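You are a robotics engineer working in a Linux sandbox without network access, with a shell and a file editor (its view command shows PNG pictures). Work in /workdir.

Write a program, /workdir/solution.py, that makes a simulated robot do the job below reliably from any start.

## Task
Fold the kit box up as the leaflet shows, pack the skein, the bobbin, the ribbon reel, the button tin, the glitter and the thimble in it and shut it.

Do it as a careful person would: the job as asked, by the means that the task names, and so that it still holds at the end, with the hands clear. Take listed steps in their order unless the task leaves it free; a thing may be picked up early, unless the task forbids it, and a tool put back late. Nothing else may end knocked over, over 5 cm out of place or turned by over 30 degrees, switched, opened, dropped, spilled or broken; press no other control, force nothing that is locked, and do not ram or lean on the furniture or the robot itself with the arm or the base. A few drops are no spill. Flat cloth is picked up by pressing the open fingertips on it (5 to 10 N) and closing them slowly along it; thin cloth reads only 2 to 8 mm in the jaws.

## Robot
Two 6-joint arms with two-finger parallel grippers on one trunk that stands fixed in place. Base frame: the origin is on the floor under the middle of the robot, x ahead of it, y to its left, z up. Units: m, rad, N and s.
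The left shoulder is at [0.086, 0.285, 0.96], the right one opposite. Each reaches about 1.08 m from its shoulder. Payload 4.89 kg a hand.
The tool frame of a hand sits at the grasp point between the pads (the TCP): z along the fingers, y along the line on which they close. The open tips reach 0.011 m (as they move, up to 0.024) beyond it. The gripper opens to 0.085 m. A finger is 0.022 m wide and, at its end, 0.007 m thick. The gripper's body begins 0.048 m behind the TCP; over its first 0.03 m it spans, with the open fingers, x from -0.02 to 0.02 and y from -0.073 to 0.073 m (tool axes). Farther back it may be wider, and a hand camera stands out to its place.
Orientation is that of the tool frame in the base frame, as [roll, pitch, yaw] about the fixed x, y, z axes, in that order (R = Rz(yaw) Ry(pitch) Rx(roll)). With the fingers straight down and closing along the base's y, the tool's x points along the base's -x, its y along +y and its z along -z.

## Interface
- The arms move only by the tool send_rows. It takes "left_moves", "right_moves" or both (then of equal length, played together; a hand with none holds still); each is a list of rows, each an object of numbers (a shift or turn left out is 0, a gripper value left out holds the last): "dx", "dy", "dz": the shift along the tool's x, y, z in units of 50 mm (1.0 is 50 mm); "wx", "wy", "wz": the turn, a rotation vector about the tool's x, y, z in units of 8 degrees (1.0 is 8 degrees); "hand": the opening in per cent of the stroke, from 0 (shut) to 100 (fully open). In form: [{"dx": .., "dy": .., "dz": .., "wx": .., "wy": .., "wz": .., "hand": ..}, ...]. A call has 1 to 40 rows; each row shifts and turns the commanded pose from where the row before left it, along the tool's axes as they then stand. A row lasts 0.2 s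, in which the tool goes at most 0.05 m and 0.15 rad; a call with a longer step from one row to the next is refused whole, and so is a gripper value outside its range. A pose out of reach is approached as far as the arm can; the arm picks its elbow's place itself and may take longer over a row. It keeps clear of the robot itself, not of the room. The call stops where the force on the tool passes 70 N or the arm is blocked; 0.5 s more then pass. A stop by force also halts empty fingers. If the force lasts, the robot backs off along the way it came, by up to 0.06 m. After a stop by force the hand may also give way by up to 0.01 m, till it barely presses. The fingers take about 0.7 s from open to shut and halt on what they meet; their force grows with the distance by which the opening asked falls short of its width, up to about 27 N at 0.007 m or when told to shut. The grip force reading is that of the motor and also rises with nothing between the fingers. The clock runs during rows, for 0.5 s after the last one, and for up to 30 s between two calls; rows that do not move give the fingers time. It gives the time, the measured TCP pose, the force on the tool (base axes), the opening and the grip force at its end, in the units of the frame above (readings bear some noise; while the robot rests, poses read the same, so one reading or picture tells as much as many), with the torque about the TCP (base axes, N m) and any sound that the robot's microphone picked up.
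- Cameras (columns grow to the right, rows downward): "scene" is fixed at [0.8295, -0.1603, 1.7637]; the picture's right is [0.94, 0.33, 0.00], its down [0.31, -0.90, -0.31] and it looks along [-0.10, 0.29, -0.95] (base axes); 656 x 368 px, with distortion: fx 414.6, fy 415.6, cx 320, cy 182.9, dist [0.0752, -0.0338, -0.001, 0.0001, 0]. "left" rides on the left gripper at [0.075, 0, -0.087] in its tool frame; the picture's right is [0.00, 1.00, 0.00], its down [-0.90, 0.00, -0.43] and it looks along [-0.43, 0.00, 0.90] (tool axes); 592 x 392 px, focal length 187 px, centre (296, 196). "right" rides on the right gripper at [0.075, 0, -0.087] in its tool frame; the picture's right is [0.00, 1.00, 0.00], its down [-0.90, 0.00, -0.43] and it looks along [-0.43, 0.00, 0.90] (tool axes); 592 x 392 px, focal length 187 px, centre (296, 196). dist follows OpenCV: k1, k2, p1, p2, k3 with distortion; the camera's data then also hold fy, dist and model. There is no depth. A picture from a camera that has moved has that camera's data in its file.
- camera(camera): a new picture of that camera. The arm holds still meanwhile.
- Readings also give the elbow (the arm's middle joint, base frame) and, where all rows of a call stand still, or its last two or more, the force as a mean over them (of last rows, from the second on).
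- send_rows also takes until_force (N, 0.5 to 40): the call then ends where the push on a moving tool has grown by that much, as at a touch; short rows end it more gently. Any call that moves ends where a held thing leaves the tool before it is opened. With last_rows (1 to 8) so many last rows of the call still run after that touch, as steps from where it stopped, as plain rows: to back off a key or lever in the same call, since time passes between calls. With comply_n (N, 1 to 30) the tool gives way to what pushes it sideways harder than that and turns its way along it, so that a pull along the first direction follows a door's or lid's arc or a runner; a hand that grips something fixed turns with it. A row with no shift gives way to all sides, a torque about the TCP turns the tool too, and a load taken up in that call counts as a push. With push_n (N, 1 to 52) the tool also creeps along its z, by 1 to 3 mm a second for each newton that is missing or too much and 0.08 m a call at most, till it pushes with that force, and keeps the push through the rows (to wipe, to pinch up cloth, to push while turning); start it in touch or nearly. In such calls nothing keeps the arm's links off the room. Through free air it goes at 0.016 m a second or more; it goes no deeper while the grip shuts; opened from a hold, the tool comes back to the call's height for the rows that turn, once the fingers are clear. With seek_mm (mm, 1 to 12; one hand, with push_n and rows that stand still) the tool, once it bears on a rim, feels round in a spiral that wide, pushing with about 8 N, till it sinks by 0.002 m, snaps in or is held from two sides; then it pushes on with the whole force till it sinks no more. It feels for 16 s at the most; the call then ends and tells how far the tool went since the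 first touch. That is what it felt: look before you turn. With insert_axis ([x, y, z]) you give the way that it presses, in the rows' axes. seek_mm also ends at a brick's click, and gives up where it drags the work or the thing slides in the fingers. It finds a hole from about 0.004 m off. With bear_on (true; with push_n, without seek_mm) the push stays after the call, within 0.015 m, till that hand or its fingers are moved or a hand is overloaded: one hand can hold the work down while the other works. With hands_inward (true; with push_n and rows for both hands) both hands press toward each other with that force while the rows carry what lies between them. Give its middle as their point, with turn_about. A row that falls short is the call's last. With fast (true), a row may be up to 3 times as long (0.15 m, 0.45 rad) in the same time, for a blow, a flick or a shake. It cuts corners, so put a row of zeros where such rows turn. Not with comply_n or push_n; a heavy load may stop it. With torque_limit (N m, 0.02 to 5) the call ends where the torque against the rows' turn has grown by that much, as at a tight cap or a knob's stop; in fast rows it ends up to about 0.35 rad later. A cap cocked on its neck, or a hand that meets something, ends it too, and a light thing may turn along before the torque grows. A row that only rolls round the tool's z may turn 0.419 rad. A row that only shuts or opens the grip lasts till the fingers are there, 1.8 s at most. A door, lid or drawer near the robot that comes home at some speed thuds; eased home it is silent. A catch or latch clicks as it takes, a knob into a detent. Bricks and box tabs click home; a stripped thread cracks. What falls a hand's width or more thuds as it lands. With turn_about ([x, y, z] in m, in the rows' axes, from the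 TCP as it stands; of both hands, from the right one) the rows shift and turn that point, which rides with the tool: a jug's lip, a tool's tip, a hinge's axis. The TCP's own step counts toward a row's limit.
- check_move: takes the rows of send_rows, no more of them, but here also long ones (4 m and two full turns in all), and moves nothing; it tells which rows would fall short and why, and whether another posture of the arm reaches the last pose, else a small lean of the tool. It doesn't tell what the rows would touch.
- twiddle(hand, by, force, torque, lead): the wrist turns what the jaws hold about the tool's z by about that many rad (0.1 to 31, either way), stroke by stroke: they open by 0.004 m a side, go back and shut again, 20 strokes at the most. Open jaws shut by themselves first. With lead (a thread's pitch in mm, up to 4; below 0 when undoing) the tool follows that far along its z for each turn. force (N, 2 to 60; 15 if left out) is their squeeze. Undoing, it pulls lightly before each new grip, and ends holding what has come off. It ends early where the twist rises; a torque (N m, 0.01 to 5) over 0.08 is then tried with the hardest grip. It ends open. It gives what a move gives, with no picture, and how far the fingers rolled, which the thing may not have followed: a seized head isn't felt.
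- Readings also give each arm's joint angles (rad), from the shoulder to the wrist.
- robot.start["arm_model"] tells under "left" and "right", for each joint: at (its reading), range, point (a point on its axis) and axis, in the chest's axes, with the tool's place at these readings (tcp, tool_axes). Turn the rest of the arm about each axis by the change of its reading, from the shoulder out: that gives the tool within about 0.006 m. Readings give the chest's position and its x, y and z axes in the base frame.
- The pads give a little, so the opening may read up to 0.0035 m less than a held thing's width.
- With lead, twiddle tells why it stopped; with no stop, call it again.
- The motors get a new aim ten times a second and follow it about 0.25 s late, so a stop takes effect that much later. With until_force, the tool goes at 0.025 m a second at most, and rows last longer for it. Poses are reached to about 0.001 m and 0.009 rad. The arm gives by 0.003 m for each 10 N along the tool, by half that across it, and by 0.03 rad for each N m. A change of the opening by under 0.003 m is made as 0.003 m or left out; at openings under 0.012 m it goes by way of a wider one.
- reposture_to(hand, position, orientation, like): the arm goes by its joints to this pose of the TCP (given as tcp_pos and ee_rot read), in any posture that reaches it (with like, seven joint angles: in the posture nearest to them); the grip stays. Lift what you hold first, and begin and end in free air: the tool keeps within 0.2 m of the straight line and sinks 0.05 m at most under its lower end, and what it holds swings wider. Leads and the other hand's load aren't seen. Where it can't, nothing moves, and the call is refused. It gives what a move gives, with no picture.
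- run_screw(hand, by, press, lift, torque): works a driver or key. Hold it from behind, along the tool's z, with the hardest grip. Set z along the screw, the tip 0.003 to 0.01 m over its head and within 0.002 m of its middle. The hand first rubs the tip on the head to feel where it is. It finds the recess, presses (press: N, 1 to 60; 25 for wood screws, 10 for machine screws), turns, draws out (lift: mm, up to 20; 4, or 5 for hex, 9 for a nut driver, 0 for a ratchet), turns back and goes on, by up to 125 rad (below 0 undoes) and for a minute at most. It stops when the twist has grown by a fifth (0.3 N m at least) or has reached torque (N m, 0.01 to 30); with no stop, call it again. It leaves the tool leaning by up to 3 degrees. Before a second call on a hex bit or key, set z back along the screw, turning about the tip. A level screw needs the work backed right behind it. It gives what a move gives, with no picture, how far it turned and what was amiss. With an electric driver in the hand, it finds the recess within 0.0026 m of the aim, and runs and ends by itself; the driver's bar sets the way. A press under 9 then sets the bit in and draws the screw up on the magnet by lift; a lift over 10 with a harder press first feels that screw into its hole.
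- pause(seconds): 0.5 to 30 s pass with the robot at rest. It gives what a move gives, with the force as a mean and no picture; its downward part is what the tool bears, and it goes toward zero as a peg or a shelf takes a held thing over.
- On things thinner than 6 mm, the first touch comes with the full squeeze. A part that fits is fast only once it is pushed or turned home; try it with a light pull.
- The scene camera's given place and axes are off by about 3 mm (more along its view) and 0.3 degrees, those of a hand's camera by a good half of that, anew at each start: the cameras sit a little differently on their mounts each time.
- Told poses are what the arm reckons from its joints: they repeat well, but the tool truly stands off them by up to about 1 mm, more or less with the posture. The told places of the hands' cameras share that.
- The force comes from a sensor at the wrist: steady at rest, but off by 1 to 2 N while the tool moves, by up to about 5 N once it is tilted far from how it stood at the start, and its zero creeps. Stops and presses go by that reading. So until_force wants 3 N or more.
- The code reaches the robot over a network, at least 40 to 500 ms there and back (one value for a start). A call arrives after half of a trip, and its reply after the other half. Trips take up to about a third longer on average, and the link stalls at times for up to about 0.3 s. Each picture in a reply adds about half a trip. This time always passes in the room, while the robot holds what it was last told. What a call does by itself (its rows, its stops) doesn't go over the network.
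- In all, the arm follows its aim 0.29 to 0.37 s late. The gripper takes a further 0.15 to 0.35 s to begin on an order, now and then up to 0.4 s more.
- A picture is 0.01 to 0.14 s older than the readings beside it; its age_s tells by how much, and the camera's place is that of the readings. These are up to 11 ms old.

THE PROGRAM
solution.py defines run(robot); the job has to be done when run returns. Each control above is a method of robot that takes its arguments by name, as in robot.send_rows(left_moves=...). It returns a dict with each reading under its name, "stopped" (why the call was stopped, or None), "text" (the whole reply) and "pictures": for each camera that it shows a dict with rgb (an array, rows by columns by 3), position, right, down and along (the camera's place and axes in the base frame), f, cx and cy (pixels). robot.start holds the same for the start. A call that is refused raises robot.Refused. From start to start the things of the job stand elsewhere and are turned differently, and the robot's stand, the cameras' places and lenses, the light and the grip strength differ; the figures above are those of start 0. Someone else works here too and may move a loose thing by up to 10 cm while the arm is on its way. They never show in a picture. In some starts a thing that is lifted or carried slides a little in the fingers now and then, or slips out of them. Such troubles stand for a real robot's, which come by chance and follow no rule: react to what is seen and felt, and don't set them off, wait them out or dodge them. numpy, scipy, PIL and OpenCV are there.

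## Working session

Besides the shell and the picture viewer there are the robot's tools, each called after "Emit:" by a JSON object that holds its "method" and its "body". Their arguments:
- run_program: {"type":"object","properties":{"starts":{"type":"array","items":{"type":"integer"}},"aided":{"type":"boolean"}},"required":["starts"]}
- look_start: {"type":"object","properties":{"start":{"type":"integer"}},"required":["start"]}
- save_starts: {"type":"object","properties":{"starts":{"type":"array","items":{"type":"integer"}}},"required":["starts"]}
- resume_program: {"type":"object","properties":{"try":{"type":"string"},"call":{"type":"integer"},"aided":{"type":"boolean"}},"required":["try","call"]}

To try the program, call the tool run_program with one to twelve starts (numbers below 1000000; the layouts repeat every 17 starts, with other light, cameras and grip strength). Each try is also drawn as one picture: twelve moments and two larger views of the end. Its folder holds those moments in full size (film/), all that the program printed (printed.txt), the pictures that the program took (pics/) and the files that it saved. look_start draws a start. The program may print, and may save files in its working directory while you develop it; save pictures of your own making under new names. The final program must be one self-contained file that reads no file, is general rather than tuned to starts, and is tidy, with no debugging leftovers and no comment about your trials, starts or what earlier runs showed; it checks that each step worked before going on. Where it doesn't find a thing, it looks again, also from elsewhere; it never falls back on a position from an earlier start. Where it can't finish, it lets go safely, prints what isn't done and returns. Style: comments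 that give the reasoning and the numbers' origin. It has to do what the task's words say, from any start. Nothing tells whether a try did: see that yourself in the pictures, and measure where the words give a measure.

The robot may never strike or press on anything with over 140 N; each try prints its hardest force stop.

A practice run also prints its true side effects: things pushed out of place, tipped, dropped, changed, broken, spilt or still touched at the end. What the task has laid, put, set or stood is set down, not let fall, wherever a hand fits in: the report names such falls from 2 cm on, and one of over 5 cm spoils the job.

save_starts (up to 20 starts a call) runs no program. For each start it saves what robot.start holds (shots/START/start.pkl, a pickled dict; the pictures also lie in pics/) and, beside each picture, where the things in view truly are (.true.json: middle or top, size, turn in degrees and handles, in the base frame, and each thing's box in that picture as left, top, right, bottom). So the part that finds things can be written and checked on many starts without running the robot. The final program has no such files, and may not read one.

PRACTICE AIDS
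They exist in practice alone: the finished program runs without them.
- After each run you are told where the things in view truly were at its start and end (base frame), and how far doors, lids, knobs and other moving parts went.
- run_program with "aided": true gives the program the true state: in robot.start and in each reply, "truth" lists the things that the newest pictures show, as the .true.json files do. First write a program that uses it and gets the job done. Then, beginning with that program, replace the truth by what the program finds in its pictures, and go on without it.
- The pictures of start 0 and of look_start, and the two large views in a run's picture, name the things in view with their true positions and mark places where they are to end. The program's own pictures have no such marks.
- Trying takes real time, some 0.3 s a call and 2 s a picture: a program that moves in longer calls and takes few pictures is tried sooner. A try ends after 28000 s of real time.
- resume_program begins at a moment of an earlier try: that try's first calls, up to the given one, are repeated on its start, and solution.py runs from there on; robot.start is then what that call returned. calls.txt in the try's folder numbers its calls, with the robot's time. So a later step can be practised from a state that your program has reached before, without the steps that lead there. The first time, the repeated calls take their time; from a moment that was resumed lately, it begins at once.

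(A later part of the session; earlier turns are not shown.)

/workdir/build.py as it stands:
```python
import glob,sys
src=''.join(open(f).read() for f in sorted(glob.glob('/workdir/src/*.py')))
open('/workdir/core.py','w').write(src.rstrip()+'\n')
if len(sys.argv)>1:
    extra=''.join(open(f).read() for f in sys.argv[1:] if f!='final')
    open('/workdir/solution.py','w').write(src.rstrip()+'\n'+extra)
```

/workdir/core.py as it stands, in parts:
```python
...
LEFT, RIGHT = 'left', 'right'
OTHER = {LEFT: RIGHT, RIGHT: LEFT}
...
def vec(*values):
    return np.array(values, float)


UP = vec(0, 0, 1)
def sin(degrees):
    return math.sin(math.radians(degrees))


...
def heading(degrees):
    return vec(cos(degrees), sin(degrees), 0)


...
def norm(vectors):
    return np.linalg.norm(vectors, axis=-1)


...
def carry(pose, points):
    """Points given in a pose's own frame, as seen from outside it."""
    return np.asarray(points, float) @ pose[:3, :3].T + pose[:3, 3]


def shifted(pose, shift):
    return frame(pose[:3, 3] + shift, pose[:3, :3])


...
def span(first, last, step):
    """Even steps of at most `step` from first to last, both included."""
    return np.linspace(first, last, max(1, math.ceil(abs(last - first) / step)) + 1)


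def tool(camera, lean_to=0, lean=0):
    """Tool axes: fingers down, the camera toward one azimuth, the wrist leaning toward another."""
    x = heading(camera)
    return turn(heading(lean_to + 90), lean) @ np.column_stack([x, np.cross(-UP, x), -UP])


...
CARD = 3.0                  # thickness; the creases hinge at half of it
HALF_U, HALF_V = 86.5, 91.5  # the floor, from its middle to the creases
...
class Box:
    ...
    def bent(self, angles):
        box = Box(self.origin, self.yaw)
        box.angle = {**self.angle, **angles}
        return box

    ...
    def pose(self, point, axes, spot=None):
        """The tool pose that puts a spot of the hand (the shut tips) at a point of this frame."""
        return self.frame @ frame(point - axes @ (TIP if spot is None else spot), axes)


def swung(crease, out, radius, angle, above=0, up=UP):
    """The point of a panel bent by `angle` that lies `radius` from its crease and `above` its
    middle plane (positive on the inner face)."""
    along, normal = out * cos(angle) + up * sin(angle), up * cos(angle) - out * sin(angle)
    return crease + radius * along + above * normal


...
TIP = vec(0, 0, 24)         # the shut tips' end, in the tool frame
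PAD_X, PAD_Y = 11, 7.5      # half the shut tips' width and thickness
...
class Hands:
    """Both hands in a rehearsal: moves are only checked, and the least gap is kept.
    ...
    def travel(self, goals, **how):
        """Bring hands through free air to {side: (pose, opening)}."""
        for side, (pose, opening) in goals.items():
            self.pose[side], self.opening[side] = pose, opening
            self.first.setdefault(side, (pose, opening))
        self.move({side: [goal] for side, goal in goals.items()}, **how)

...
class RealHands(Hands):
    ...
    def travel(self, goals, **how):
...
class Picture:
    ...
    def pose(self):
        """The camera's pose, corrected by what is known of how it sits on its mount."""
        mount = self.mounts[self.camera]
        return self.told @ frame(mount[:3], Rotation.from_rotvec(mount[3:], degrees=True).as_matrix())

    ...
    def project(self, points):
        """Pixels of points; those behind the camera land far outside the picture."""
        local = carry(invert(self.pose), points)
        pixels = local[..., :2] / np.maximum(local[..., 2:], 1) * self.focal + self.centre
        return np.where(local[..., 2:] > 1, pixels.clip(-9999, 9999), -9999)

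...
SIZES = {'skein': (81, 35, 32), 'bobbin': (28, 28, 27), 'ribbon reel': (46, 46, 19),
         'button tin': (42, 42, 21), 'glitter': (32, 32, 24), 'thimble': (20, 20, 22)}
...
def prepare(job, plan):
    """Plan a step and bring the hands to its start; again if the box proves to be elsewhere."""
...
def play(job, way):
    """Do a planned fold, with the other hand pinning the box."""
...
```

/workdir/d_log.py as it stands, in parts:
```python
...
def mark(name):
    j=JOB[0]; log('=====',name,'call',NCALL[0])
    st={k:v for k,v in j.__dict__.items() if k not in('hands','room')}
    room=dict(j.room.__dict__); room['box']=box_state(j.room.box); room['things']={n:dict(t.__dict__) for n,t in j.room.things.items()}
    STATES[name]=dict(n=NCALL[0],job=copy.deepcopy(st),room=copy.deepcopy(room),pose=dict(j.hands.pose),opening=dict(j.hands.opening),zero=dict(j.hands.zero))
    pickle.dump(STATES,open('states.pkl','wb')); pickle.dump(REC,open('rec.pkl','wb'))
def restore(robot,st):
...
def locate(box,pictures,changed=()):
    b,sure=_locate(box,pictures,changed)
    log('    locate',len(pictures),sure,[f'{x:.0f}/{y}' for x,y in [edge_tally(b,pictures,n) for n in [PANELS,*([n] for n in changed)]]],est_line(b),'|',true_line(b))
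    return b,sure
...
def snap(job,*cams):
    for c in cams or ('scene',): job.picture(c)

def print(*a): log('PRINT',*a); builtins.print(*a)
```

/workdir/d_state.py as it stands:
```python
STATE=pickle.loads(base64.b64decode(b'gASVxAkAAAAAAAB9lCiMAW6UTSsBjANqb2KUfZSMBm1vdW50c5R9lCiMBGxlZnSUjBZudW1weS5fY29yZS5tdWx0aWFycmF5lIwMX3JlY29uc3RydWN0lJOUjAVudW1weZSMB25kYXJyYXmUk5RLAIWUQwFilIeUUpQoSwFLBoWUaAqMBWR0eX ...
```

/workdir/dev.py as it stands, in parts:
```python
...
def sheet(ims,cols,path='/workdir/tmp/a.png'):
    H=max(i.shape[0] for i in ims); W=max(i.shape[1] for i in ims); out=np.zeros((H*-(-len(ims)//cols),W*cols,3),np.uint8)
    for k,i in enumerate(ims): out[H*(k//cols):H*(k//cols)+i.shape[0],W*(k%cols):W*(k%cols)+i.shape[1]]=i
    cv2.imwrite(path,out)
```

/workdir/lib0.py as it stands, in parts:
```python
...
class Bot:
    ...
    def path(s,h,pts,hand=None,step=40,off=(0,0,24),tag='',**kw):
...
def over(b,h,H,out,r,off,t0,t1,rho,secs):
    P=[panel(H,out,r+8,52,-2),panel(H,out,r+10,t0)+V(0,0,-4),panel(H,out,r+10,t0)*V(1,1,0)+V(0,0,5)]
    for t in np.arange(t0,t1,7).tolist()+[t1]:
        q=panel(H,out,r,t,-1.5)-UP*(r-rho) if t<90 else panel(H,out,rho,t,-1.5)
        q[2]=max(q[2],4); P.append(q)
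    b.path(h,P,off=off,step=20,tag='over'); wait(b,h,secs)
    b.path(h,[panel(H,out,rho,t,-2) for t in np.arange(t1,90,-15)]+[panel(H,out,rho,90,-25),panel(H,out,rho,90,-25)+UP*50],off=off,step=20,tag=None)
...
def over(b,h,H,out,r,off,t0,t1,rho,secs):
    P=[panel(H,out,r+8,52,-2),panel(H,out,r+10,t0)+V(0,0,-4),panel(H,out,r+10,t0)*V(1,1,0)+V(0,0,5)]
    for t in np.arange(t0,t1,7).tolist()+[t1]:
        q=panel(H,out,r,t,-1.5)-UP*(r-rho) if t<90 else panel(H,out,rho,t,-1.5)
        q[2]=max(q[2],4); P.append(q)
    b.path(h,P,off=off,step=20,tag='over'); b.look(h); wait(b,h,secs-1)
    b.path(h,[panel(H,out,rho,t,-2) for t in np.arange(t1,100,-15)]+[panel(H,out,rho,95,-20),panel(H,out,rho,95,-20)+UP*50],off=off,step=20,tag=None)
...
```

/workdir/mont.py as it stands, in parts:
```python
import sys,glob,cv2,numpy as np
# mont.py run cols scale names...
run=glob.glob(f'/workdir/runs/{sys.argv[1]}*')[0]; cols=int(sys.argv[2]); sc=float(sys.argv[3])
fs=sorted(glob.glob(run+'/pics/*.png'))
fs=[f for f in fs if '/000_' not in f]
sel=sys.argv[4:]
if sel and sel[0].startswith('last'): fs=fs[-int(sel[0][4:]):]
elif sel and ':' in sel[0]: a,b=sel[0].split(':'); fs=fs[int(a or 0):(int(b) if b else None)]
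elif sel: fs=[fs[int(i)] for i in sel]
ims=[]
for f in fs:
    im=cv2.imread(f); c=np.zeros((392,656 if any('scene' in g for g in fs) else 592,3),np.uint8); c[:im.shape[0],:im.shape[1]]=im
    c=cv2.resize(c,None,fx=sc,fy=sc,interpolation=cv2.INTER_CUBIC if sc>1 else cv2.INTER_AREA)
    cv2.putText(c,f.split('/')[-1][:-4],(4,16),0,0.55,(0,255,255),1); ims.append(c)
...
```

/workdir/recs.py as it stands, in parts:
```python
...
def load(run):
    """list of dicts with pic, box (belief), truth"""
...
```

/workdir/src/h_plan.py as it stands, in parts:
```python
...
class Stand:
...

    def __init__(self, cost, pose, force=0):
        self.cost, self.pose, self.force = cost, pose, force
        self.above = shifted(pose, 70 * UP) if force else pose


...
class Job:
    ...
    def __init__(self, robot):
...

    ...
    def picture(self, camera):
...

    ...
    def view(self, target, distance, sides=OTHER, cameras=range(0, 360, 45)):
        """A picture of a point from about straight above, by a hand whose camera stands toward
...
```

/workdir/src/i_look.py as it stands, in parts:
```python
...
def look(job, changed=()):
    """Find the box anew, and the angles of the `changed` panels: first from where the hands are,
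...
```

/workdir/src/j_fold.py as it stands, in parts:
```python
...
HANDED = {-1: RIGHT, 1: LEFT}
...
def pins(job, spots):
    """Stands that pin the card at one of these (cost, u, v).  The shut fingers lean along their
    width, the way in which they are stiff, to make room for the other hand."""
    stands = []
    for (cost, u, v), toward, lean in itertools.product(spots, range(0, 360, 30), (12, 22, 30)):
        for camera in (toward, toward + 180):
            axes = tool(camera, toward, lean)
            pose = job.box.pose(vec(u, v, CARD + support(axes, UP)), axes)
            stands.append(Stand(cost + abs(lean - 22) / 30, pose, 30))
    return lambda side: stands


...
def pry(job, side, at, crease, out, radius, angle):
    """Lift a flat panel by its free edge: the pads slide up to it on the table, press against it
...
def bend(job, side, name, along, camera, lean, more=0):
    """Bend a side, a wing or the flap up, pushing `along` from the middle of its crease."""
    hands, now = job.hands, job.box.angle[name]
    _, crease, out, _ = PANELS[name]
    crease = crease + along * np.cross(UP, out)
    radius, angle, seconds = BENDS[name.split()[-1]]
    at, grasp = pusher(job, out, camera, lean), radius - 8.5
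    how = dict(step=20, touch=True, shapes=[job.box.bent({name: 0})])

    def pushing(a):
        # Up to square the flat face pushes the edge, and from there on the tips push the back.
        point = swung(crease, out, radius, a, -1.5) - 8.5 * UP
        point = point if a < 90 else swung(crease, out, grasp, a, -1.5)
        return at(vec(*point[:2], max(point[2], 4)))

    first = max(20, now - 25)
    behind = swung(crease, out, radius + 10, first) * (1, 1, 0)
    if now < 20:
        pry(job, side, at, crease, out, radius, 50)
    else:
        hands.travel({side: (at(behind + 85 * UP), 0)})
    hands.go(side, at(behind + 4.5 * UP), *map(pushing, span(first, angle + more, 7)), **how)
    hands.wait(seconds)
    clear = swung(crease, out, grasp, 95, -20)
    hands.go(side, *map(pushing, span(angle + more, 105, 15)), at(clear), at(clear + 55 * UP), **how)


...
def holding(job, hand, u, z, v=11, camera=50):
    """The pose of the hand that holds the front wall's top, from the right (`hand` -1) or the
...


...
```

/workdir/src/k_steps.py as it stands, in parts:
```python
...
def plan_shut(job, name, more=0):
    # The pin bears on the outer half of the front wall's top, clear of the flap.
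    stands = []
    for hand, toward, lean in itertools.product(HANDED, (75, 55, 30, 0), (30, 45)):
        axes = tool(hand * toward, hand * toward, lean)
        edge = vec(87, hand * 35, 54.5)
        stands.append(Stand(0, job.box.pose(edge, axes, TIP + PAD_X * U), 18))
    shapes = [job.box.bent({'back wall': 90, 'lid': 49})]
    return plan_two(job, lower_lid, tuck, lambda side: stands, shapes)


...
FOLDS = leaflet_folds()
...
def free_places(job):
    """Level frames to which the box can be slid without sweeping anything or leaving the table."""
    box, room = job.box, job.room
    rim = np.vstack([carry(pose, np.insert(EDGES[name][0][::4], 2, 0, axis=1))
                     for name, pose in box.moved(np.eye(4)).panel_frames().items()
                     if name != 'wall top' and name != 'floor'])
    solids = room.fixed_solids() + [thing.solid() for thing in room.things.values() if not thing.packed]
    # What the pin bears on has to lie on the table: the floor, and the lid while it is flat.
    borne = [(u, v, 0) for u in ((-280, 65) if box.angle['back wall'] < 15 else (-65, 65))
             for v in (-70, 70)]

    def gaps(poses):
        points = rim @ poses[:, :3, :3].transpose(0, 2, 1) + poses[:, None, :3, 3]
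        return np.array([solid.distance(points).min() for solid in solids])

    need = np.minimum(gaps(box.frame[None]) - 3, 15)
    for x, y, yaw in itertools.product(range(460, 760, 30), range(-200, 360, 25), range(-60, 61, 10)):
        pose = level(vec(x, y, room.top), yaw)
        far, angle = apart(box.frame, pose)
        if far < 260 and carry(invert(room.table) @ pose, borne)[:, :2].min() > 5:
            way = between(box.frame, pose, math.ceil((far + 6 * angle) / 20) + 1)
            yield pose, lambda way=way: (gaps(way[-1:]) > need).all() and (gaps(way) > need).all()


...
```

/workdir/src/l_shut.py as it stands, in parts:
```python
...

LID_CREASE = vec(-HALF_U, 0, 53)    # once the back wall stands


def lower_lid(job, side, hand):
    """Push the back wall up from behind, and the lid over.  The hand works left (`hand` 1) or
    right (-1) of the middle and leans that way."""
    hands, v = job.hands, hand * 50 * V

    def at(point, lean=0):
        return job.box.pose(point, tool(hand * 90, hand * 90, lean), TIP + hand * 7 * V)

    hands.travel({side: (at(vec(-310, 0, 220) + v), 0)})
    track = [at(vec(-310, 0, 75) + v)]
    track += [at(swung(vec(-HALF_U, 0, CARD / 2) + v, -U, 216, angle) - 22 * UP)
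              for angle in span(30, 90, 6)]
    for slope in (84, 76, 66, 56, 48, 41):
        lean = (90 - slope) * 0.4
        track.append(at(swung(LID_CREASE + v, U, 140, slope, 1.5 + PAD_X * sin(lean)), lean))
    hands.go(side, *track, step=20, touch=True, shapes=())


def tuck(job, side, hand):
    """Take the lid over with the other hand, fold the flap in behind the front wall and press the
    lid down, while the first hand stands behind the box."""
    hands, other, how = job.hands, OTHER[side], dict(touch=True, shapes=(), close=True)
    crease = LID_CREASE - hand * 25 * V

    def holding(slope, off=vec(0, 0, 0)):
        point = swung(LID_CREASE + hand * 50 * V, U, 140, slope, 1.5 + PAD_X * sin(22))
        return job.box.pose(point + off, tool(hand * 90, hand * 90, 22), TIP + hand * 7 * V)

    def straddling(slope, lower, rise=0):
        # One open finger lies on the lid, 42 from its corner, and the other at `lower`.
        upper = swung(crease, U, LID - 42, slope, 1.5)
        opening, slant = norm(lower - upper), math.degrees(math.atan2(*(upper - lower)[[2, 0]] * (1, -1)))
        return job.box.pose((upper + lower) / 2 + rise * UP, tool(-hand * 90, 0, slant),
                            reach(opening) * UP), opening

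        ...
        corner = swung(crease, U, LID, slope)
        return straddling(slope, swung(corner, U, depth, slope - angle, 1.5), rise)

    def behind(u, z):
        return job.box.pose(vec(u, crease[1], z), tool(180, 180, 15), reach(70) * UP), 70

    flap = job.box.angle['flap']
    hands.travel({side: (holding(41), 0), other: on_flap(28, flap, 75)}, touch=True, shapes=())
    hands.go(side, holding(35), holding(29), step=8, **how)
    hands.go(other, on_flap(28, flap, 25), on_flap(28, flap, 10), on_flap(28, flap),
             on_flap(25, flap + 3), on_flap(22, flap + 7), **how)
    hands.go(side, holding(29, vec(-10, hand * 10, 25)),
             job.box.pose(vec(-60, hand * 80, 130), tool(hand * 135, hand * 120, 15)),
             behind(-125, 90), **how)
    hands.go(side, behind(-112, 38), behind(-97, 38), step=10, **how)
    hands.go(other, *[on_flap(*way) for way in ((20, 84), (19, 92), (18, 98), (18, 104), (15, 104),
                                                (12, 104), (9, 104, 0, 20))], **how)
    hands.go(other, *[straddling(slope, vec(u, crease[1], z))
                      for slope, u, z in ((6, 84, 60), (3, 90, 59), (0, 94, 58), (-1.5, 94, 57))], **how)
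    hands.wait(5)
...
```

View /workdir/tmp/a.png

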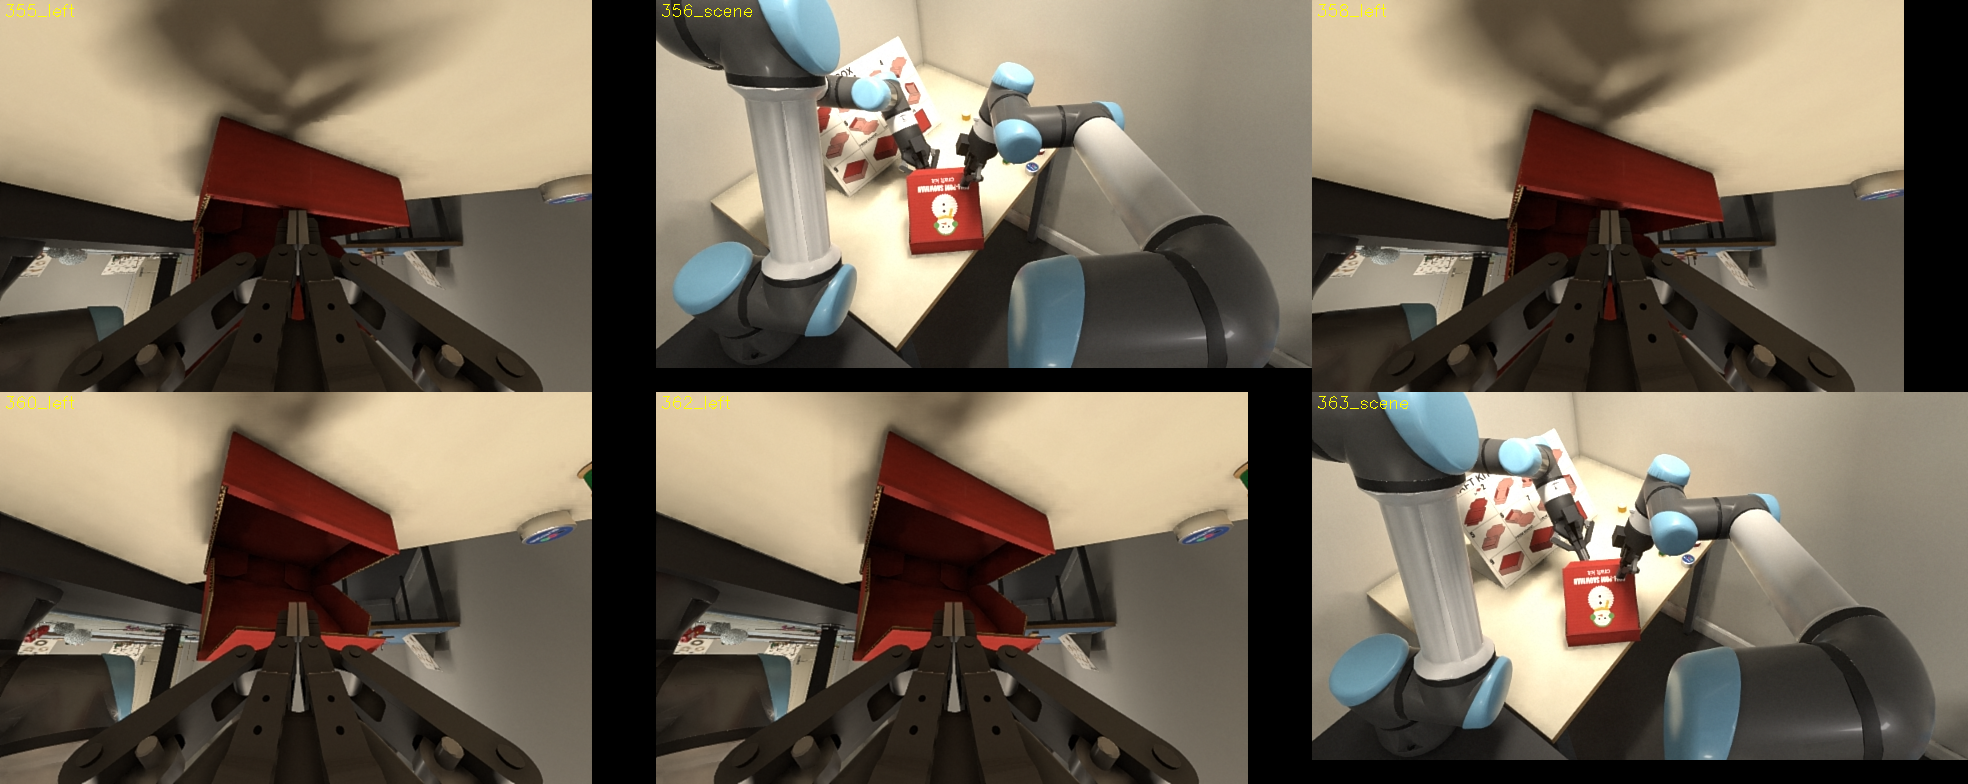

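```bash
cd /workdir; python3 - <<'E'
p='src/h_plan.py'; s=open(p).read()
s=s.replace('''    def __init__(self, cost, pose, force=0):
        self.cost, self.pose, self.force = cost, pose, force
        self.above = shifted(pose, 70 * UP) if force else pose
''','''    def __init__(self, cost, pose, force=0, away=70 * UP):
        self.cost, self.pose, self.force = cost, pose, force
        self.above = shifted(pose, away) if force else pose
''')
open(p,'w').write(s)
p='src/k_steps.py'; s=open(p).read()
s=s.replace('''    stands = []
    for hand, toward, lean in itertools.product(HANDED, (75''','''    stands, away = [], 45 * UP + 45 * heading(job.box.yaw)
    for hand, toward, lean in itertools.product(HANDED, (75''')
s=s.replace("TIP + PAD_X * U), 18))","TIP + PAD_X * U), 18, away))")
s=s.replace("shapes = [job.box.bent({'back wall': 90, 'lid': 49})]","shapes = [job.box.bent(AJAR)]")
open(p,'w').write(s)
p='src/l_shut.py'; s=open(p).read()
s=s.replace('''# once the back wall stands
''','''# once the back wall stands
AJAR = {'back wall': 88, 'lid': 48}  # as far as the lid goes while the other hand pins the box
''')
s=s.replace('''    hands.go(side, *track, step=20, touch=True, shapes=())
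''','''    hands.go(side, *track, step=20, touch=True, shapes=())
    job.box.angle.update(AJAR)
''')
s=s.replace('''    hands.go(side, holding(35), holding(29), step=8, **how)
''','''    hands.go(side, holding(35), holding(29), step=8, **how)
    job.box.angle['lid'] = 60
    glance(job)
''')
open(p,'w').write(s)
p='src/i_look.py'; s=open(p).read()
s=s.rstrip()+'''


def glance(job):
    """Correct the box's place from where the hands are, if it is seen well enough from there."""
    if job.hands.live:
        box, sure = locate(job.box, [job.picture(side) for side in OTHER])
        job.room.box = box if sure else job.box


'''
open(p,'w').write(s)
p='src/j_fold.py'; s=open(p).read()
s=s.replace("point = swung(crease, out, radius, a, -1.5) - 8.5 * UP","point = swung(crease, out, radius, a, -1.5) - np.interp(a, (50, 90), (14, 8.5)) * UP")
s=s.replace("pry(job, side, at, crease, out, radius, 50)","pry(job, side, at, crease, out, radius, 55)")
open(p,'w').write(s)
E
cat > d_x.py <<'E'
_go=Hands.go
def go(self,side,*track,**how):
    _go(self,side,*track,**how)
    if self.live and how.get('close'): snap(JOB[0],'scene')
Hands.go=go
@guarded
def run(robot):
    job=restore(robot,STATE); hands=job.hands
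    play(job,prepare(job,lambda: plan_shut(job,'lid')))
    snap(job,LEFT,RIGHT); job.box.angle.update(FOLDS['lid'].angles)
    look(job); mark('shut')
    job.view(carry(job.box.frame,(0,0,50)),250); job.view(carry(job.box.frame,(0,120,50)),220);  job.view(carry(job.box.frame,(0,-120,50)),220)
E
python3 build.py d_log.py d_state.py d_x.py
```

```text
(no output)
```

Emit:
{"method": "resume_program", "body": {"try": "040_start11", "call": 299, "aided": true}}

```text
start 11: the program ran to its end; ended at 561 s after 12 calls; force stops 0; side effects: none; picture: runs/042_start11/film.png
truly, at the start (base frame, m): kit box middle [0.549, 0.365, 0.741], turned 101.0 degrees; skein middle [0.895, 0.345, 0.756], turned 115.0 degrees; kit box inside top [0.548, 0.364, 0.743], turned 101.0 degrees; bobbin middle [0.79, 0.295, 0.753], turned -52.0 degrees; ribbon reel middle [0.892, 0.237, 0.749], turned -12.0 degrees; button tin middle [0.799, 0.21, 0.75], turned -106.0 degrees; glitter middle [0.895, 0.527, 0.752], turned 159.0 degrees; thimble middle [0.915, 0.421, 0.751], turned -44.0 degrees; kit box right back ear middle [0.417, 0.457, 0.741], turned to 0.0 degrees (shut 90.0, open 0.0); kit box back wall middle [0.439, 0.343, 0.741], turned to -0.0 degrees (shut 90.0, open 0.0); kit box right side middle [0.526, 0.48, 0.741], turned to 0.0 degrees (shut 90.0, open 0.0); kit box right lid wing middle [0.31, 0.426, 0.741], turned to 0.0 degrees (shut 90.0, open 0.0); kit box lid middle [0.334, 0.322, 0.741], turned to 0.0 degrees (shut 90.0, open 0.0); kit box left back ear middle [0.463, 0.228, 0.741], turned to 0.0 degrees (shut 90.0, open 0.0); kit box right front ear middle [0.637, 0.502, 0.741], turned to -0.0 degrees (shut 90.0, open 0.0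); kit box left side middle [0.572, 0.25, 0.741], turned to 0.0 degrees (shut 90.0, open 0.0)
truly, at the end (base frame, m): kit box middle [0.516, 0.3, 0.741], turned 142.0 degrees; skein middle [0.895, 0.345, 0.756], turned 115.0 degrees; kit box inside top [0.515, 0.299, 0.743], turned 142.0 degrees; bobbin middle [0.79, 0.295, 0.753], turned -52.0 degrees; ribbon reel middle [0.892, 0.237, 0.749], turned -12.0 degrees; button tin middle [0.799, 0.21, 0.75], turned -106.0 degrees; glitter middle [0.895, 0.527, 0.752], turned 159.0 degrees; thimble middle [0.915, 0.421, 0.751], turned -44.0 degrees; kit box right lid wing middle [0.356, 0.235, 0.859], turned to 90.6 degrees (shut 90.0, open 0.0); kit box lid flap middle [0.4, 0.15, 0.934], turned to 69.9 degrees (shut 90.0, open 0.0); kit box right side middle [0.443, 0.356, 0.767], turned to 89.7 degrees (shut 90.0, open 0.0); kit box wall top middle [0.567, 0.366, 0.792], turned to 93.2 degrees (shut 90.0, open 0.0); kit box lid middle [0.415, 0.17, 0.847], turned to 19.6 degrees (shut 90.0, open 0.0); kit box right back ear middle [0.416, 0.274, 0.767], turned to 92.4 degrees (shut 90.0, open 0.0); kit box inner wall middle [0.564, 0.363, 0.767], turned to 86.0 degrees (shut 90.0, open 0.0); kit box front wall middle [0.569, 0.369, 0.767], turned to 89.5 degrees (shut 90.0, open 0.0)
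truly, parts that move: kit box right back ear turns from 90 (shut) to 0 (open) degrees: 0 at the start, 0 to 92.4 on the way, 92.4 at the end; kit box back wall turns from 90 (shut) to 0 (open) degrees: -0 at the start, -0 to 41.5 on the way, 41.5 at the end; kit box right side turns from 90 (shut) to 0 (open) degrees: 0 at the start, 0 to 89.7 on the way, 89.7 at the end; kit box right lid wing turns from 90 (shut) to 0 (open) degrees: 0 at the start, 0 to 90.6 on the way, 90.6 at the end; kit box lid turns from 90 (shut) to 0 (open) degrees: 0 at the start, -0.4 to 46.6 on the way, 19.6 at the end; kit box left back ear turns from 90 (shut) to 0 (open) degrees: 0 at the start, 0 to 91.7 on the way, 91.6 at the end; kit box right front ear turns from 90 (shut) to 0 (open) degrees: -0 at the start, -0 to -0 on the way, -0 at the end; kit box left side turns from 90 (shut) to 0 (open) degrees: 0 at the start, 0 to 89.7 on the way, 89.7 at the end
ay.arguments)
    ~~~~~~~~~~^^^^^^^^^^^^^^^^^^^^^
  File "solution.py", line 1812, in tuck
    hands.travel({side: (holding(41), 0), other: on_flap(28, flap, 75)}, touch=True, shapes=())
    ~~~~~~~~~~~~^^^^^^^^^^^^^^^^^^^^^^^^^^^^^^^^^^^^^^^^^^^^^^^^^^^^^^^^^^^^^^^^^^^^^^^^^^^^^^^
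  File "solution.py", line 678, in travel
    self.travel(goals)
    ~~~~~~~~~~~^^^^^^^
  File "solution.py", line 676, in travel
    raise NoWay('no free way for the arms')
<run_path>.NoWay: no free way for the arms
```

```bash
cd /workdir; cat runs/042*/log.txt | grep -v "  off " | sed 's/rs=90 //g; s/rfe=90 //g; s/ls=90 //g; s/lfe=90 //g; s/fw=90 //g; s/wt=9. //g; s/iw=.. //g; s/.be=9. //g' | cut -c1-200 | sed -n '10,60p'; python3 mont.py 042 3 1 last6
```

```text
306 t541 L[84.4 27.8 60.9] F[-2. -1. 18.] w0  
307 t542 l[84.4 27.8 60.9] F[-2. -1. 17.] w0 R[-316.5  -50.2  219. ] F[ 0. -0.  0.] w0  
308 t551 l[84.9 28.1 60.8] F[ 0. -0. 17.] w0 R[  9.1 -50.1 148. ] F[-1.  1.  0.] w0  
309 t552 L[128.4  28.4 107.1] F[-0. -0. -1.] w0  
310 t557 R[-515.6 -507.9  335.5] F[-0.  0.  0.] w0  
311 t561 L[ 23.7 136.3 336.2] F[ 1. -2. -1.] w0  
Traceback (most recent call last):
  File "solution.py", line 1972, in run
    try: f(robot)
         ~^^^^^^^
  File "solution.py", line 2016, in run
    play(job,prepare(job,lambda: plan_shut(job,'lid')))
    ~~~~^^^^^^^^^^^^^^^^^^^^^^^^^^^^^^^^^^^^^^^^^^^^^^^
  File "solution.py", line 1876, in play
    way.sequel(job, *way.arguments)
    ~~~~~~~~~~^^^^^^^^^^^^^^^^^^^^^
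  File "solution.py", line 1812, in tuck
    hands.travel({side: (holding(41), 0), other: on_flap(28, flap, 75)}, touch=True, shapes=())
    ~~~~~~~~~~~~^^^^^^^^^^^^^^^^^^^^^^^^^^^^^^^^^^^^^^^^^^^^^^^^^^^^^^^^^^^^^^^^^^^^^^^^^^^^^^^
  File "solution.py", line 678, in travel
    self.travel(goals)
    ~~~~~~~~~~~^^^^^^^
  File "solution.py", line 676, in travel
    raise NoWay('no free way for the arms')
<run_path>.NoWay: no free way for the arms
```

View /workdir/tmp/a.png

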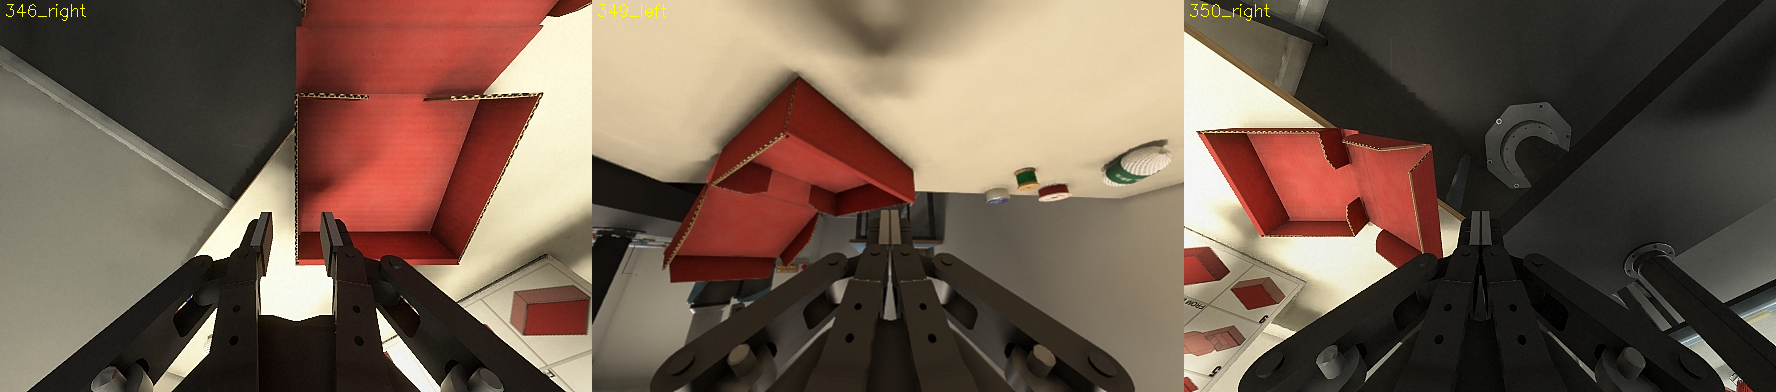

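```bash
cd /workdir; python3 - <<'E'
p='src/l_shut.py'; s=open(p).read()
old=s[s.index("def lower_lid"):s.index("def tuck")]
new='''def on_lid(job, hand, slope, off=vec(0, 0, 0)):
    """The pose of the shut hand that holds the lid down at a slope, near its free end.  It works
    left (`hand` 1) or right (-1) of the middle, and leans that way to make room for the other."""
    lean = min((90 - slope) * 0.45, 22)
    point = swung(LID_CREASE + hand * 50 * V, U, 140, slope, 1.5 + PAD_X * sin(lean))
    return job.box.pose(point + off, tool(hand * 90, hand * 90, lean), TIP + hand * 7 * V)


def lower_lid(job, side, hand):
    """Push the back wall up from behind, and the lid over."""
    def at(point):
        return job.box.pose(point + hand * 50 * V, tool(hand * 90), TIP + hand * 7 * V)

    job.hands.travel({side: (at(vec(-310, 0, 220)), 0)})
    track = [at(vec(-310, 0, 75))]
    track += [at(swung(vec(-HALF_U, 0, CARD / 2), -U, 216, angle) - 22 * UP) for angle in span(30, 90, 6)]
    track += [on_lid(job, hand, slope) for slope in (84, 76, 66, 56, 48, 41)]
    job.hands.go(side, *track, step=20, touch=True, shapes=())
    job.box.angle.update(AJAR)


'''
s=s.replace(old,new)
old=s[s.index("    def holding(slope"):s.index("    def straddling")]
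s=s.replace(old,"")
s=s.replace("holding(41)","on_lid(job, hand, 41)").replace("holding(35), holding(29)","on_lid(job, hand, 35), on_lid(job, hand, 29)").replace("holding(29, vec","on_lid(job, hand, 29, vec")
open(p,'w').write(s)
p='src/k_steps.py'; s=open(p).read()
old=s[s.index("    # What the pin bears on has"):s.index("    def gaps(poses)")]
new='''    # While the lid is flat, the pin needs the table under it and under the floor.  Later the box
    # has to stand on the table with room to spare, as the raised lid's weight hangs out behind.
    borne = ([(u, v, 0) for u in (-280, 65) for v in (-70, 70)] if box.angle['back wall'] < 15
             else [(u, v, 0) for u in (-100, 95) for v in (-100, 100)])

'''
s=s.replace(old,new); open(p,'w').write(s)
E
python3 build.py d_log.py d_state.py d_x.py; cat t_place.py | head -40; cat t_plan.py | head -30
```

```text
from t_plan import make,rooms
from dev import *
import sys
A=list(FOLDS)
n=[0]; old=core.forecast
def fc(*a): n[0]+=1; return old(*a)
core.forecast=fc
def show(job,names,spots):
    t=time.time(); n[0]=0; c0=old(job,job.box.frame,names); w=best_move(job,names,spots)
    if w: job.room.box=job.box.moved(w[1][1])
    c=old(job,job.box.frame,names)
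    for k in names: job.box.angle.update(FOLDS[k][1])
    return f"[{c0:.0f}"+(f"->{c:.0f} @{job.box.origin[0]:.0f},{job.box.origin[1]:.0f},{job.box.yaw:.0f} {w[1][0][0]}" if w else '')+f" n{n[0]} {time.time()-t:.0f}s]"
for i in map(int,sys.argv[1:]):
    job=make(i); w=plan_bend(job,'right side'); out=[f"{i} {job.box.origin[:2].round()} {job.box.yaw:.0f}",f"{w[0]:.0f}" if w else '--']
    job.box.angle.update(FOLDS['right side'][1])
    out.append(show(job,A[1:7],[(600,100,0)])); out.append(show(job,A[7:11],[(670,100,10),(660,250,-35)]))
    job.room.things={}; out.append(show(job,A[11:],[(540,150,40),(640,0,-30)]))
    print(*out,flush=True)
from dev import *
from fake import Fake
import sys
rooms=pickle.load(open('/workdir/rooms.pkl','rb'))
def make(i,items=True,leaf=True):
    job=Job(Fake(i)); r=rooms[i]; job.room.table=r['table']; job.room.leaflet=r['leaflet'] if leaf else level(vec(3000,3000,740),0); job.room.box=Box(*r['box'])
    if items: job.room.things={n:Thing(n,(*p[:2],740),y) for n,(p,y) in r['items'].items()}
    for s in OTHER: job.hands.pose[s]=job.hands.home(s)
    return job
def steps(job):
    b=job.box
    for h in (RIGHT,LEFT):
        yield h[0]+'S',lambda:plan_bend(job,h+' side')
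        b.angle[h+' side']=90
        for e in('front','back'): b.angle[f'{h} {e} ear']=-40
    for e in('front','back'):
        for h in (RIGHT,LEFT):
            yield h[0]+e[0]+'E',lambda:plan_ear(job,f'{h} {e} ear'); b.angle[f'{h} {e} ear']=90
    yield 'front',lambda:plan_front(job)
    b.angle.update({'front wall':90,'wall top':90,'inner wall':90})
    for n,a in (('right wing',90),('left wing',90),('flap',70)):
        yield n[0]+'W',lambda:plan_bend(job,n); b.angle[n]=a
    yield 'back',lambda:plan_back(job); b.angle['back wall']=32
    job.room.things={}
    yield 'shut',lambda:plan_shut(job)
def show(w):
    if not w: return '--'
    a=w[1]; return f"{w[0]:.1f}{a[0][0].upper()}"
if __name__=='__main__':
    for i in map(int,sys.argv[1:]):
```

Emit:
{"method": "resume_program", "body": {"try": "040_start11", "call": 299, "aided": true}}

```text
start 11: the program ran to its end; ended at 588 s after 42 calls; force stops 0; side effects: none; picture: runs/043_start11/film.png
truly, at the start (base frame, m): kit box middle [0.549, 0.365, 0.741], turned 101.0 degrees; skein middle [0.895, 0.345, 0.756], turned 115.0 degrees; kit box inside top [0.548, 0.364, 0.743], turned 101.0 degrees; bobbin middle [0.79, 0.295, 0.753], turned -52.0 degrees; ribbon reel middle [0.892, 0.237, 0.749], turned -12.0 degrees; button tin middle [0.799, 0.21, 0.75], turned -106.0 degrees; glitter middle [0.895, 0.527, 0.752], turned 159.0 degrees; thimble middle [0.915, 0.421, 0.751], turned -44.0 degrees; kit box right back ear middle [0.417, 0.457, 0.741], turned to 0.0 degrees (shut 90.0, open 0.0); kit box back wall middle [0.439, 0.343, 0.741], turned to -0.0 degrees (shut 90.0, open 0.0); kit box right side middle [0.526, 0.48, 0.741], turned to 0.0 degrees (shut 90.0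, open 0.0); kit box right lid wing middle [0.31, 0.426, 0.741], turned to 0.0 degrees (shut 90.0, open 0.0); kit box lid middle [0.334, 0.322, 0.741], turned to 0.0 degrees (shut 90.0, open 0.0); kit box left back ear middle [0.463, 0.228, 0.741], turned to 0.0 degrees (shut 90.0, open 0.0); kit box right front ear middle [0.637, 0.502, 0.741], turned to -0.0 degrees (shut 90.0, open 0.0); kit box left side middle [0.572, 0.25, 0.741], turned to 0.0 degrees (shut 90.0, open 0.0)
truly, at the end (base frame, m): kit box middle [0.502, 0.31, 0.741], turned 133.0 degrees; skein middle [0.895, 0.345, 0.756], turned 115.0 degrees; kit box inside top [0.501, 0.309, 0.743], turned 133.0 degrees; bobbin middle [0.79, 0.295, 0.753], turned -52.0 degrees; ribbon reel middle [0.892, 0.237, 0.749], turned -12.0 degrees; button tin middle [0.799, 0.21, 0.75], turned -106.0 degrees; kit box back wall middle [0.439, 0.25, 0.767], turned to 87.6 degrees (shut 90.0, open 0.0); kit box lid middle [0.497, 0.306, 0.792], turned to 92.8 degrees (shut 90.0, open 0.0); kit box left lid wing middle [0.559, 0.245, 0.772], turned to 90.1 degrees (shut 90.0, open 0.0); kit box left side middle [0.565, 0.244, 0.767], turned to 89.7 degrees (shut 90.0, open 0.0); kit box right side middle [0.439, 0.377, 0.767], turned to 89.6 degrees (shut 90.0, open 0.0); kit box left front ear middle [0.606, 0.322, 0.767], turned to 89.6 degrees (shut 90.0, open 0.0); kit box wall top middle [0.563, 0.368, 0.792], turned to 93.3 degrees (shut 90.0, open 0.0); kit box inner wall middle [0.56, 0.365, 0.767], turned to 85.9 degrees (shut 90.0, open 0.0); kit box front wall middle [0.566, 0.37, 0.767], turned to 89.5 degrees (shut 90.0, open 0.0)
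truly, parts that move: kit box right back ear turns from 90 (shut) to 0 (open) degrees: 0 at the start, 0 to 92.4 on the way, 90.5 at the end; kit box back wall turns from 90 (shut) to 0 (open) degrees: -0 at the start, -0 to 90.5 on the way, 87.6 at the end; kit box right side turns from 90 (shut) to 0 (open) degrees: 0 at the start, 0 to 89.6 on the way, 89.6 at the end; kit box right lid wing turns from 90 (shut) to 0 (open) degrees: 0 at the start, 0 to 90.6 on the way, 90.5 at the end; kit box lid turns from 90 (shut) to 0 (open) degrees: 0 at the start, -0.4 to 92.8 on the way, 92.8 at the end; kit box left back ear turns from 90 (shut) to 0 (open) degrees: 0 at the start, 0 to 91.7 on the way, 90.5 at the end; kit box right front ear turns from 90 (shut) to 0 (open) degrees: -0 at the start, -0 to -0 on the way, -0 at the end; kit box left side turns from 90 (shut) to 0 (open) degrees: 0 at the start, 0 to 89.7 on the way, 89.7 at the end
```

```bash
cd /workdir; cat runs/043*/log.txt | grep -v "  off " | sed 's/rs=90 //g; s/rfe=90 //g; s/ls=90 //g; s/lfe=90 //g; s/fw=90 //g; s/wt=9. //g; s/iw=.. //g; s/.be=9. //g' | cut -c1-200 | sed -n '12,60p'; python3 mont.py 043 3 1 last6
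```

```text
308 t551 l[84.6 28.2 61.2] F[-1.  1. 17.] w0 R[  9.2 -49.9 147.8] F[-1.  1.  0.] w0  
309 t552 L[128.5  27.8 106.8] F[-0.  0. -0.] w0  
310 t556 L[ 48.2  24.5 183.7] F[ 1. -1. -1.] w57  
311 t557 R[ 26.9 -50.6 124.5] F[-1.  0.  1.] w0  
312   pic scene true@[12.2 -0.8] 3.1 tilt0 lid=56 flap=70 rw=90 lw=90
313   pic left true@[12.2 -0.8] 3.1 tilt0 bw=90 lid=56 flap=70 rw=90 lw=90
314   pic right true@[12.2 -0.8] 3.1 tilt0 bw=90 lid=56 flap=70 rw=90 lw=90
    locate 2 True ['271/364'] est@[499.1 309.  739.7] 43.3 bw=91 lid=56 flap=72 rw=89 lw=90 | true@[ 0.  -1.3] -0.3 tilt0 bw=90 lid=56 flap=70 rw=90 lw=90
315 t560 L[52.2 24.1 93.8] F[-1. -0.  1.] w54  
316   pic scene true@[-1.4 -1.4] -0.3 tilt0 bw=90 lid=67 flap=73 rw=90 lw=90
317 t564 R[-122.5   25.1   81.1] F[-0. -0.  1.] w70  
318   pic scene true@[-1.4 -1.4] -0.3 tilt0 bw=90 lid=67 flap=72 lw=90
319 t566 R[-95.5  24.8  29.1] F[-3. -0.  1.] w70  
320   pic scene true@[ 0.7 -0.6] -0.3 tilt0 bw=90 lid=67 flap=76 lw=90
321 t568 L[53.8 23.9 64.3] F[0. 2. 1.] w46  
322   pic scene true@[ 1.4 -1.3] -0.3 tilt0 bw=90 lid=80 flap=100 lw=90
323 t570 L[64.8 24.5 49.5] F[ 0. -0.  0.] w60  
324   pic scene true@[ 2.8 -1.3] -0.3 tilt0 bw=90 lid=91 flap=89 lw=90
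325 t576   
326 t577 L[64.6 24.6 59.1] F[ 0. -0. -0.] w60  
327   pic scene true@[ 2.8 -1.3] -0.3 tilt0 bw=88 lid=93 flap=87 lw=90
328 t578 L[ 64.7  24.3 119. ] F[-0. -1. -1.] w60  
329   pic scene true@[ 2.8 -1.3] -0.3 tilt0 bw=88 lid=93 flap=87 lw=90
330 t581 R[-139.9   24.8   91.9] F[-1. -0.  1.] w70  
331   pic scene true@[ 2.8 -1.3] -0.3 tilt0 bw=88 lid=93 flap=87 lw=90
332   pic left true@[ 2.8 -1.3] -0.3 tilt0 bw=88 lid=93 flap=87 lw=90
333   pic right true@[ 2.8 -1.3] -0.3 tilt0 bw=88 lid=93 flap=87 lw=90
334   pic left true@[ 2.8 -1.3] -0.3 tilt0 bw=88 lid=93 flap=87 lw=90
335   pic right true@[ 2.8 -1.3] -0.3 tilt0 bw=88 lid=93 flap=87 lw=90
    locate 2 True ['176/216'] est@[502.6 310.6 739.7] 43.2 bw=87 lid=91 flap=90 rw=89 lw=90 | true@[-0.9 -0.1] -0.2 tilt0 bw=88 lid=93 flap=87 lw=90
===== shut call 335
    begin 0.1 look_from ['left', ''] least 85 
336 t584 L[  1.4 -50.3 189. ] F[-0.  0. -0.] w85  
337   pic left bw=88 lid=93 flap=87 rw=90 lw=90
    begin 0.1 look_from ['left', ''] least 85 
338 t585 L[  2.2  66.3 159.2] F[-0. -1.  0.] w85  
339   pic left bw=88 lid=93 lw=90
    begin 0.3 look_from ['left', ''] least 85 
340 t588 L[ -36.  -158.8  158.4] F[ 0.  1. -0.] w85  
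341   pic left true@[-0.9 -0.1] -0.2 tilt0 bw=88 lid=93 rw=90
```

View /workdir/tmp/a.png

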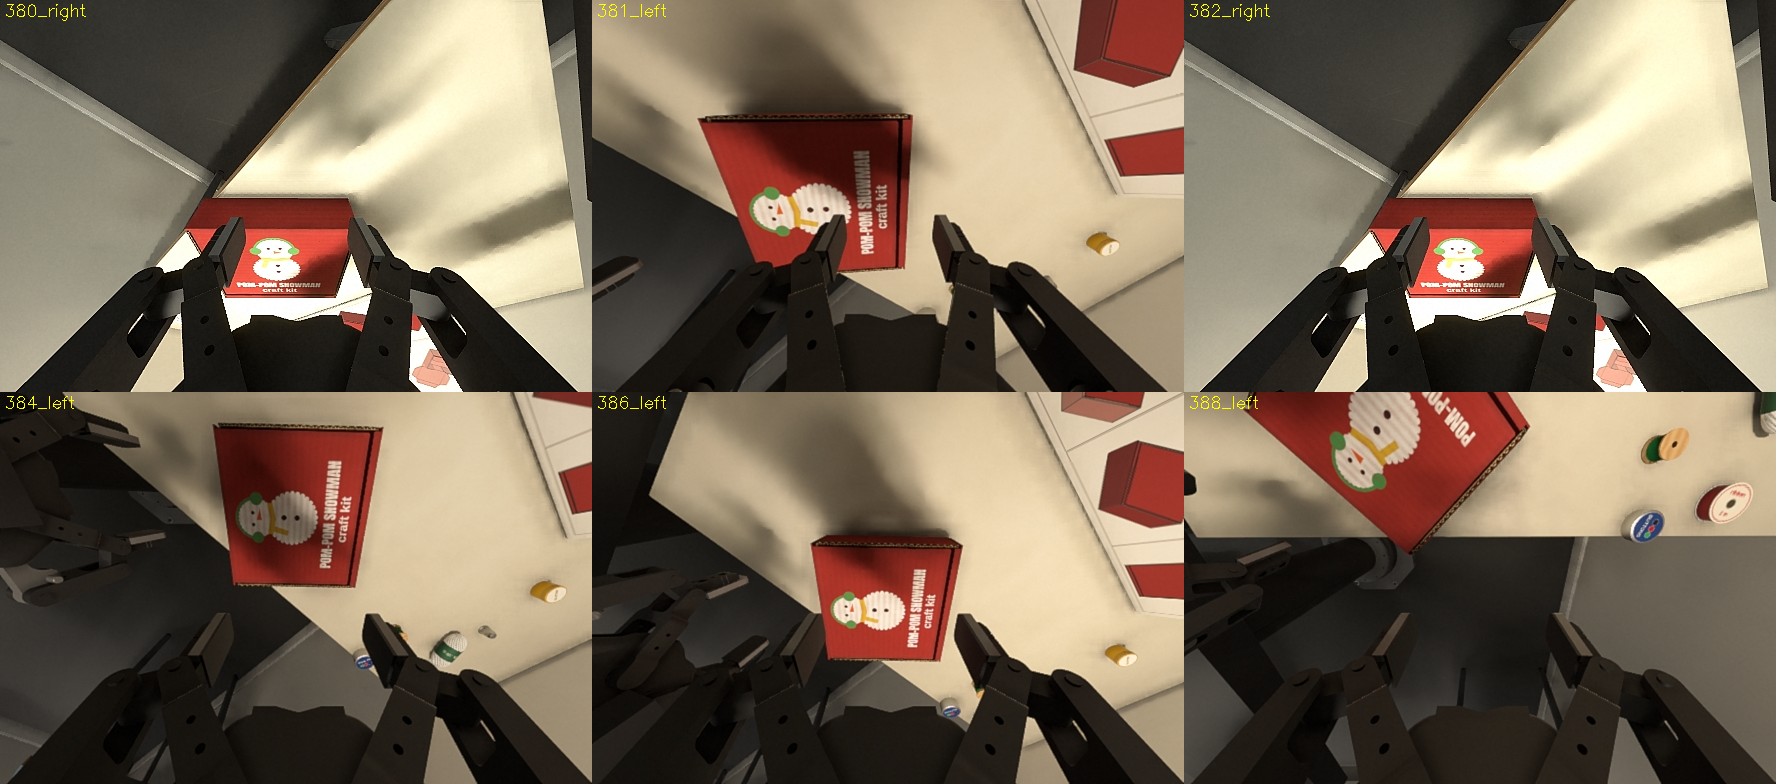

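```bash
cd /workdir; cat > tmp/t1.py <<'E'
import sys; sys.path.insert(0,'/workdir')
from recs import *
rows=[]
for run in ('036_start0','036_start5','036_start11'):
  E=load(run)
  k=[i for i,e in enumerate(E) if e['box'] and not any(e['box'].angle.values())]
  print([(E[i]['n'],E[i]['pic'].camera) for i in k])
  T={}
  for e in E[:10]: T.update({n:t for n,t in e['truth'].items() if n in SIZES})
  for e in [E[i] for i in k[-4:-2]]:
    for n in SIZES:
        c=e['pic'].project(1000*vec(*T[n]['centre']))
        im=np.clip(e['pic'].rgb,0,255).astype(np.uint8)[:,:,::-1]
        im=cv2.getRectSubPix(im,(76,60),tuple(map(float,c.clip(0,600))))
        rows.append(cv2.resize(im,None,fx=4,fy=4,interpolation=cv2.INTER_CUBIC))
sheet(rows,6)
E
export OMP_NUM_THREADS=1 OPENBLAS_NUM_THREADS=1; python3 build.py; python3 tmp/t1.py; python3 - <<'E'
import pickle,numpy as np
r=pickle.load(open('/workdir/rooms.pkl','rb'))
import itertools
for i in range(17):
    it=r[i]['items']; P={n:np.array(p[:2]) for n,(p,y) in it.items()}
    d=sorted((np.linalg.norm(P[a]-P[b]).round(),a[:3],b[:3]) for a,b in itertools.combinations(P,2))
    print(i,len(P),d[:2],end=' | ')
E
```

```text
[(3, 'left'), (5, 'left'), (8, 'right'), (11, 'right'), (27, 'left'), (30, 'left'), (35, 'left'), (36, 'right')]
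[(3, 'left'), (5, 'left'), (8, 'right'), (10, 'right'), (16, 'right'), (20, 'right'), (25, 'left'), (26, 'right')]
[(3, 'left'), (5, 'left'), (9, 'right'), (12, 'right'), (19, 'left'), (24, 'left'), (28, 'left'), (29, 'right')]
0 6 [(np.float64(54.0), 'but', 'thi'), (np.float64(82.0), 'rib', 'thi')] | 1 6 [(np.float64(58.0), 'gli', 'thi'), (np.float64(93.0), 'but', 'gli')] | 2 6 [(np.float64(65.0), 'gli', 'thi'), (np.float64(92.0), 'bob', 'but')] | 3 6 [(np.float64(59.0), 'gli', 'thi'), (np.float64(80.0), 'ske', 'thi')] | 4 6 [(np.float64(77.0), 'bob', 'thi'), (np.float64(83.0), 'bob', 'rib')] | 5 6 [(np.float64(64.0), 'bob', 'but'), (np.float64(81.0), 'bob', 'thi')] | 6 6 [(np.float64(72.0), 'bob', 'gli'), (np.float64(100.0), 'but', 'thi')] | 7 6 [(np.float64(66.0), 'rib', 'thi'), (np.float64(88.0), 'bob', 'rib')] | 8 6 [(np.float64(50.0), 'bob', 'thi'), (np.float64(77.0), 'rib', 'gli')] | 9 6 [(np.float64(80.0), 'rib', 'but'), (np.float64(92.0), 'bob', 'but')] | 10 6 [(np.float64(67.0), 'rib', 'gli'), (np.float64(72.0), 'bob', 'rib')] | 11 6 [(np.float64(79.0), 'ske', 'thi'), (np.float64(85.0), 'bob', 'but')] | 12 6 [(np.float64(85.0), 'bob', 'rib'), (np.float64(94.0), 'rib', 'gli')] | 13 6 [(np.float64(85.0), 'bob', 'gli'), (np.float64(108.0), 'but', 'gli')] | 14 6 [(np.float64(57.0), 'bob', 'thi'), (np.float64(68.0), 'rib', 'thi')] | 15 6 [(np.float64(61.0), 'but', 'thi'), (np.float64(69.0), 'ske', 'rib')] | 16 6 [(np.float64(78.0), 'bob', 'gli'), (np.float64(97.0), 'ske', 'gli')] | 
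```

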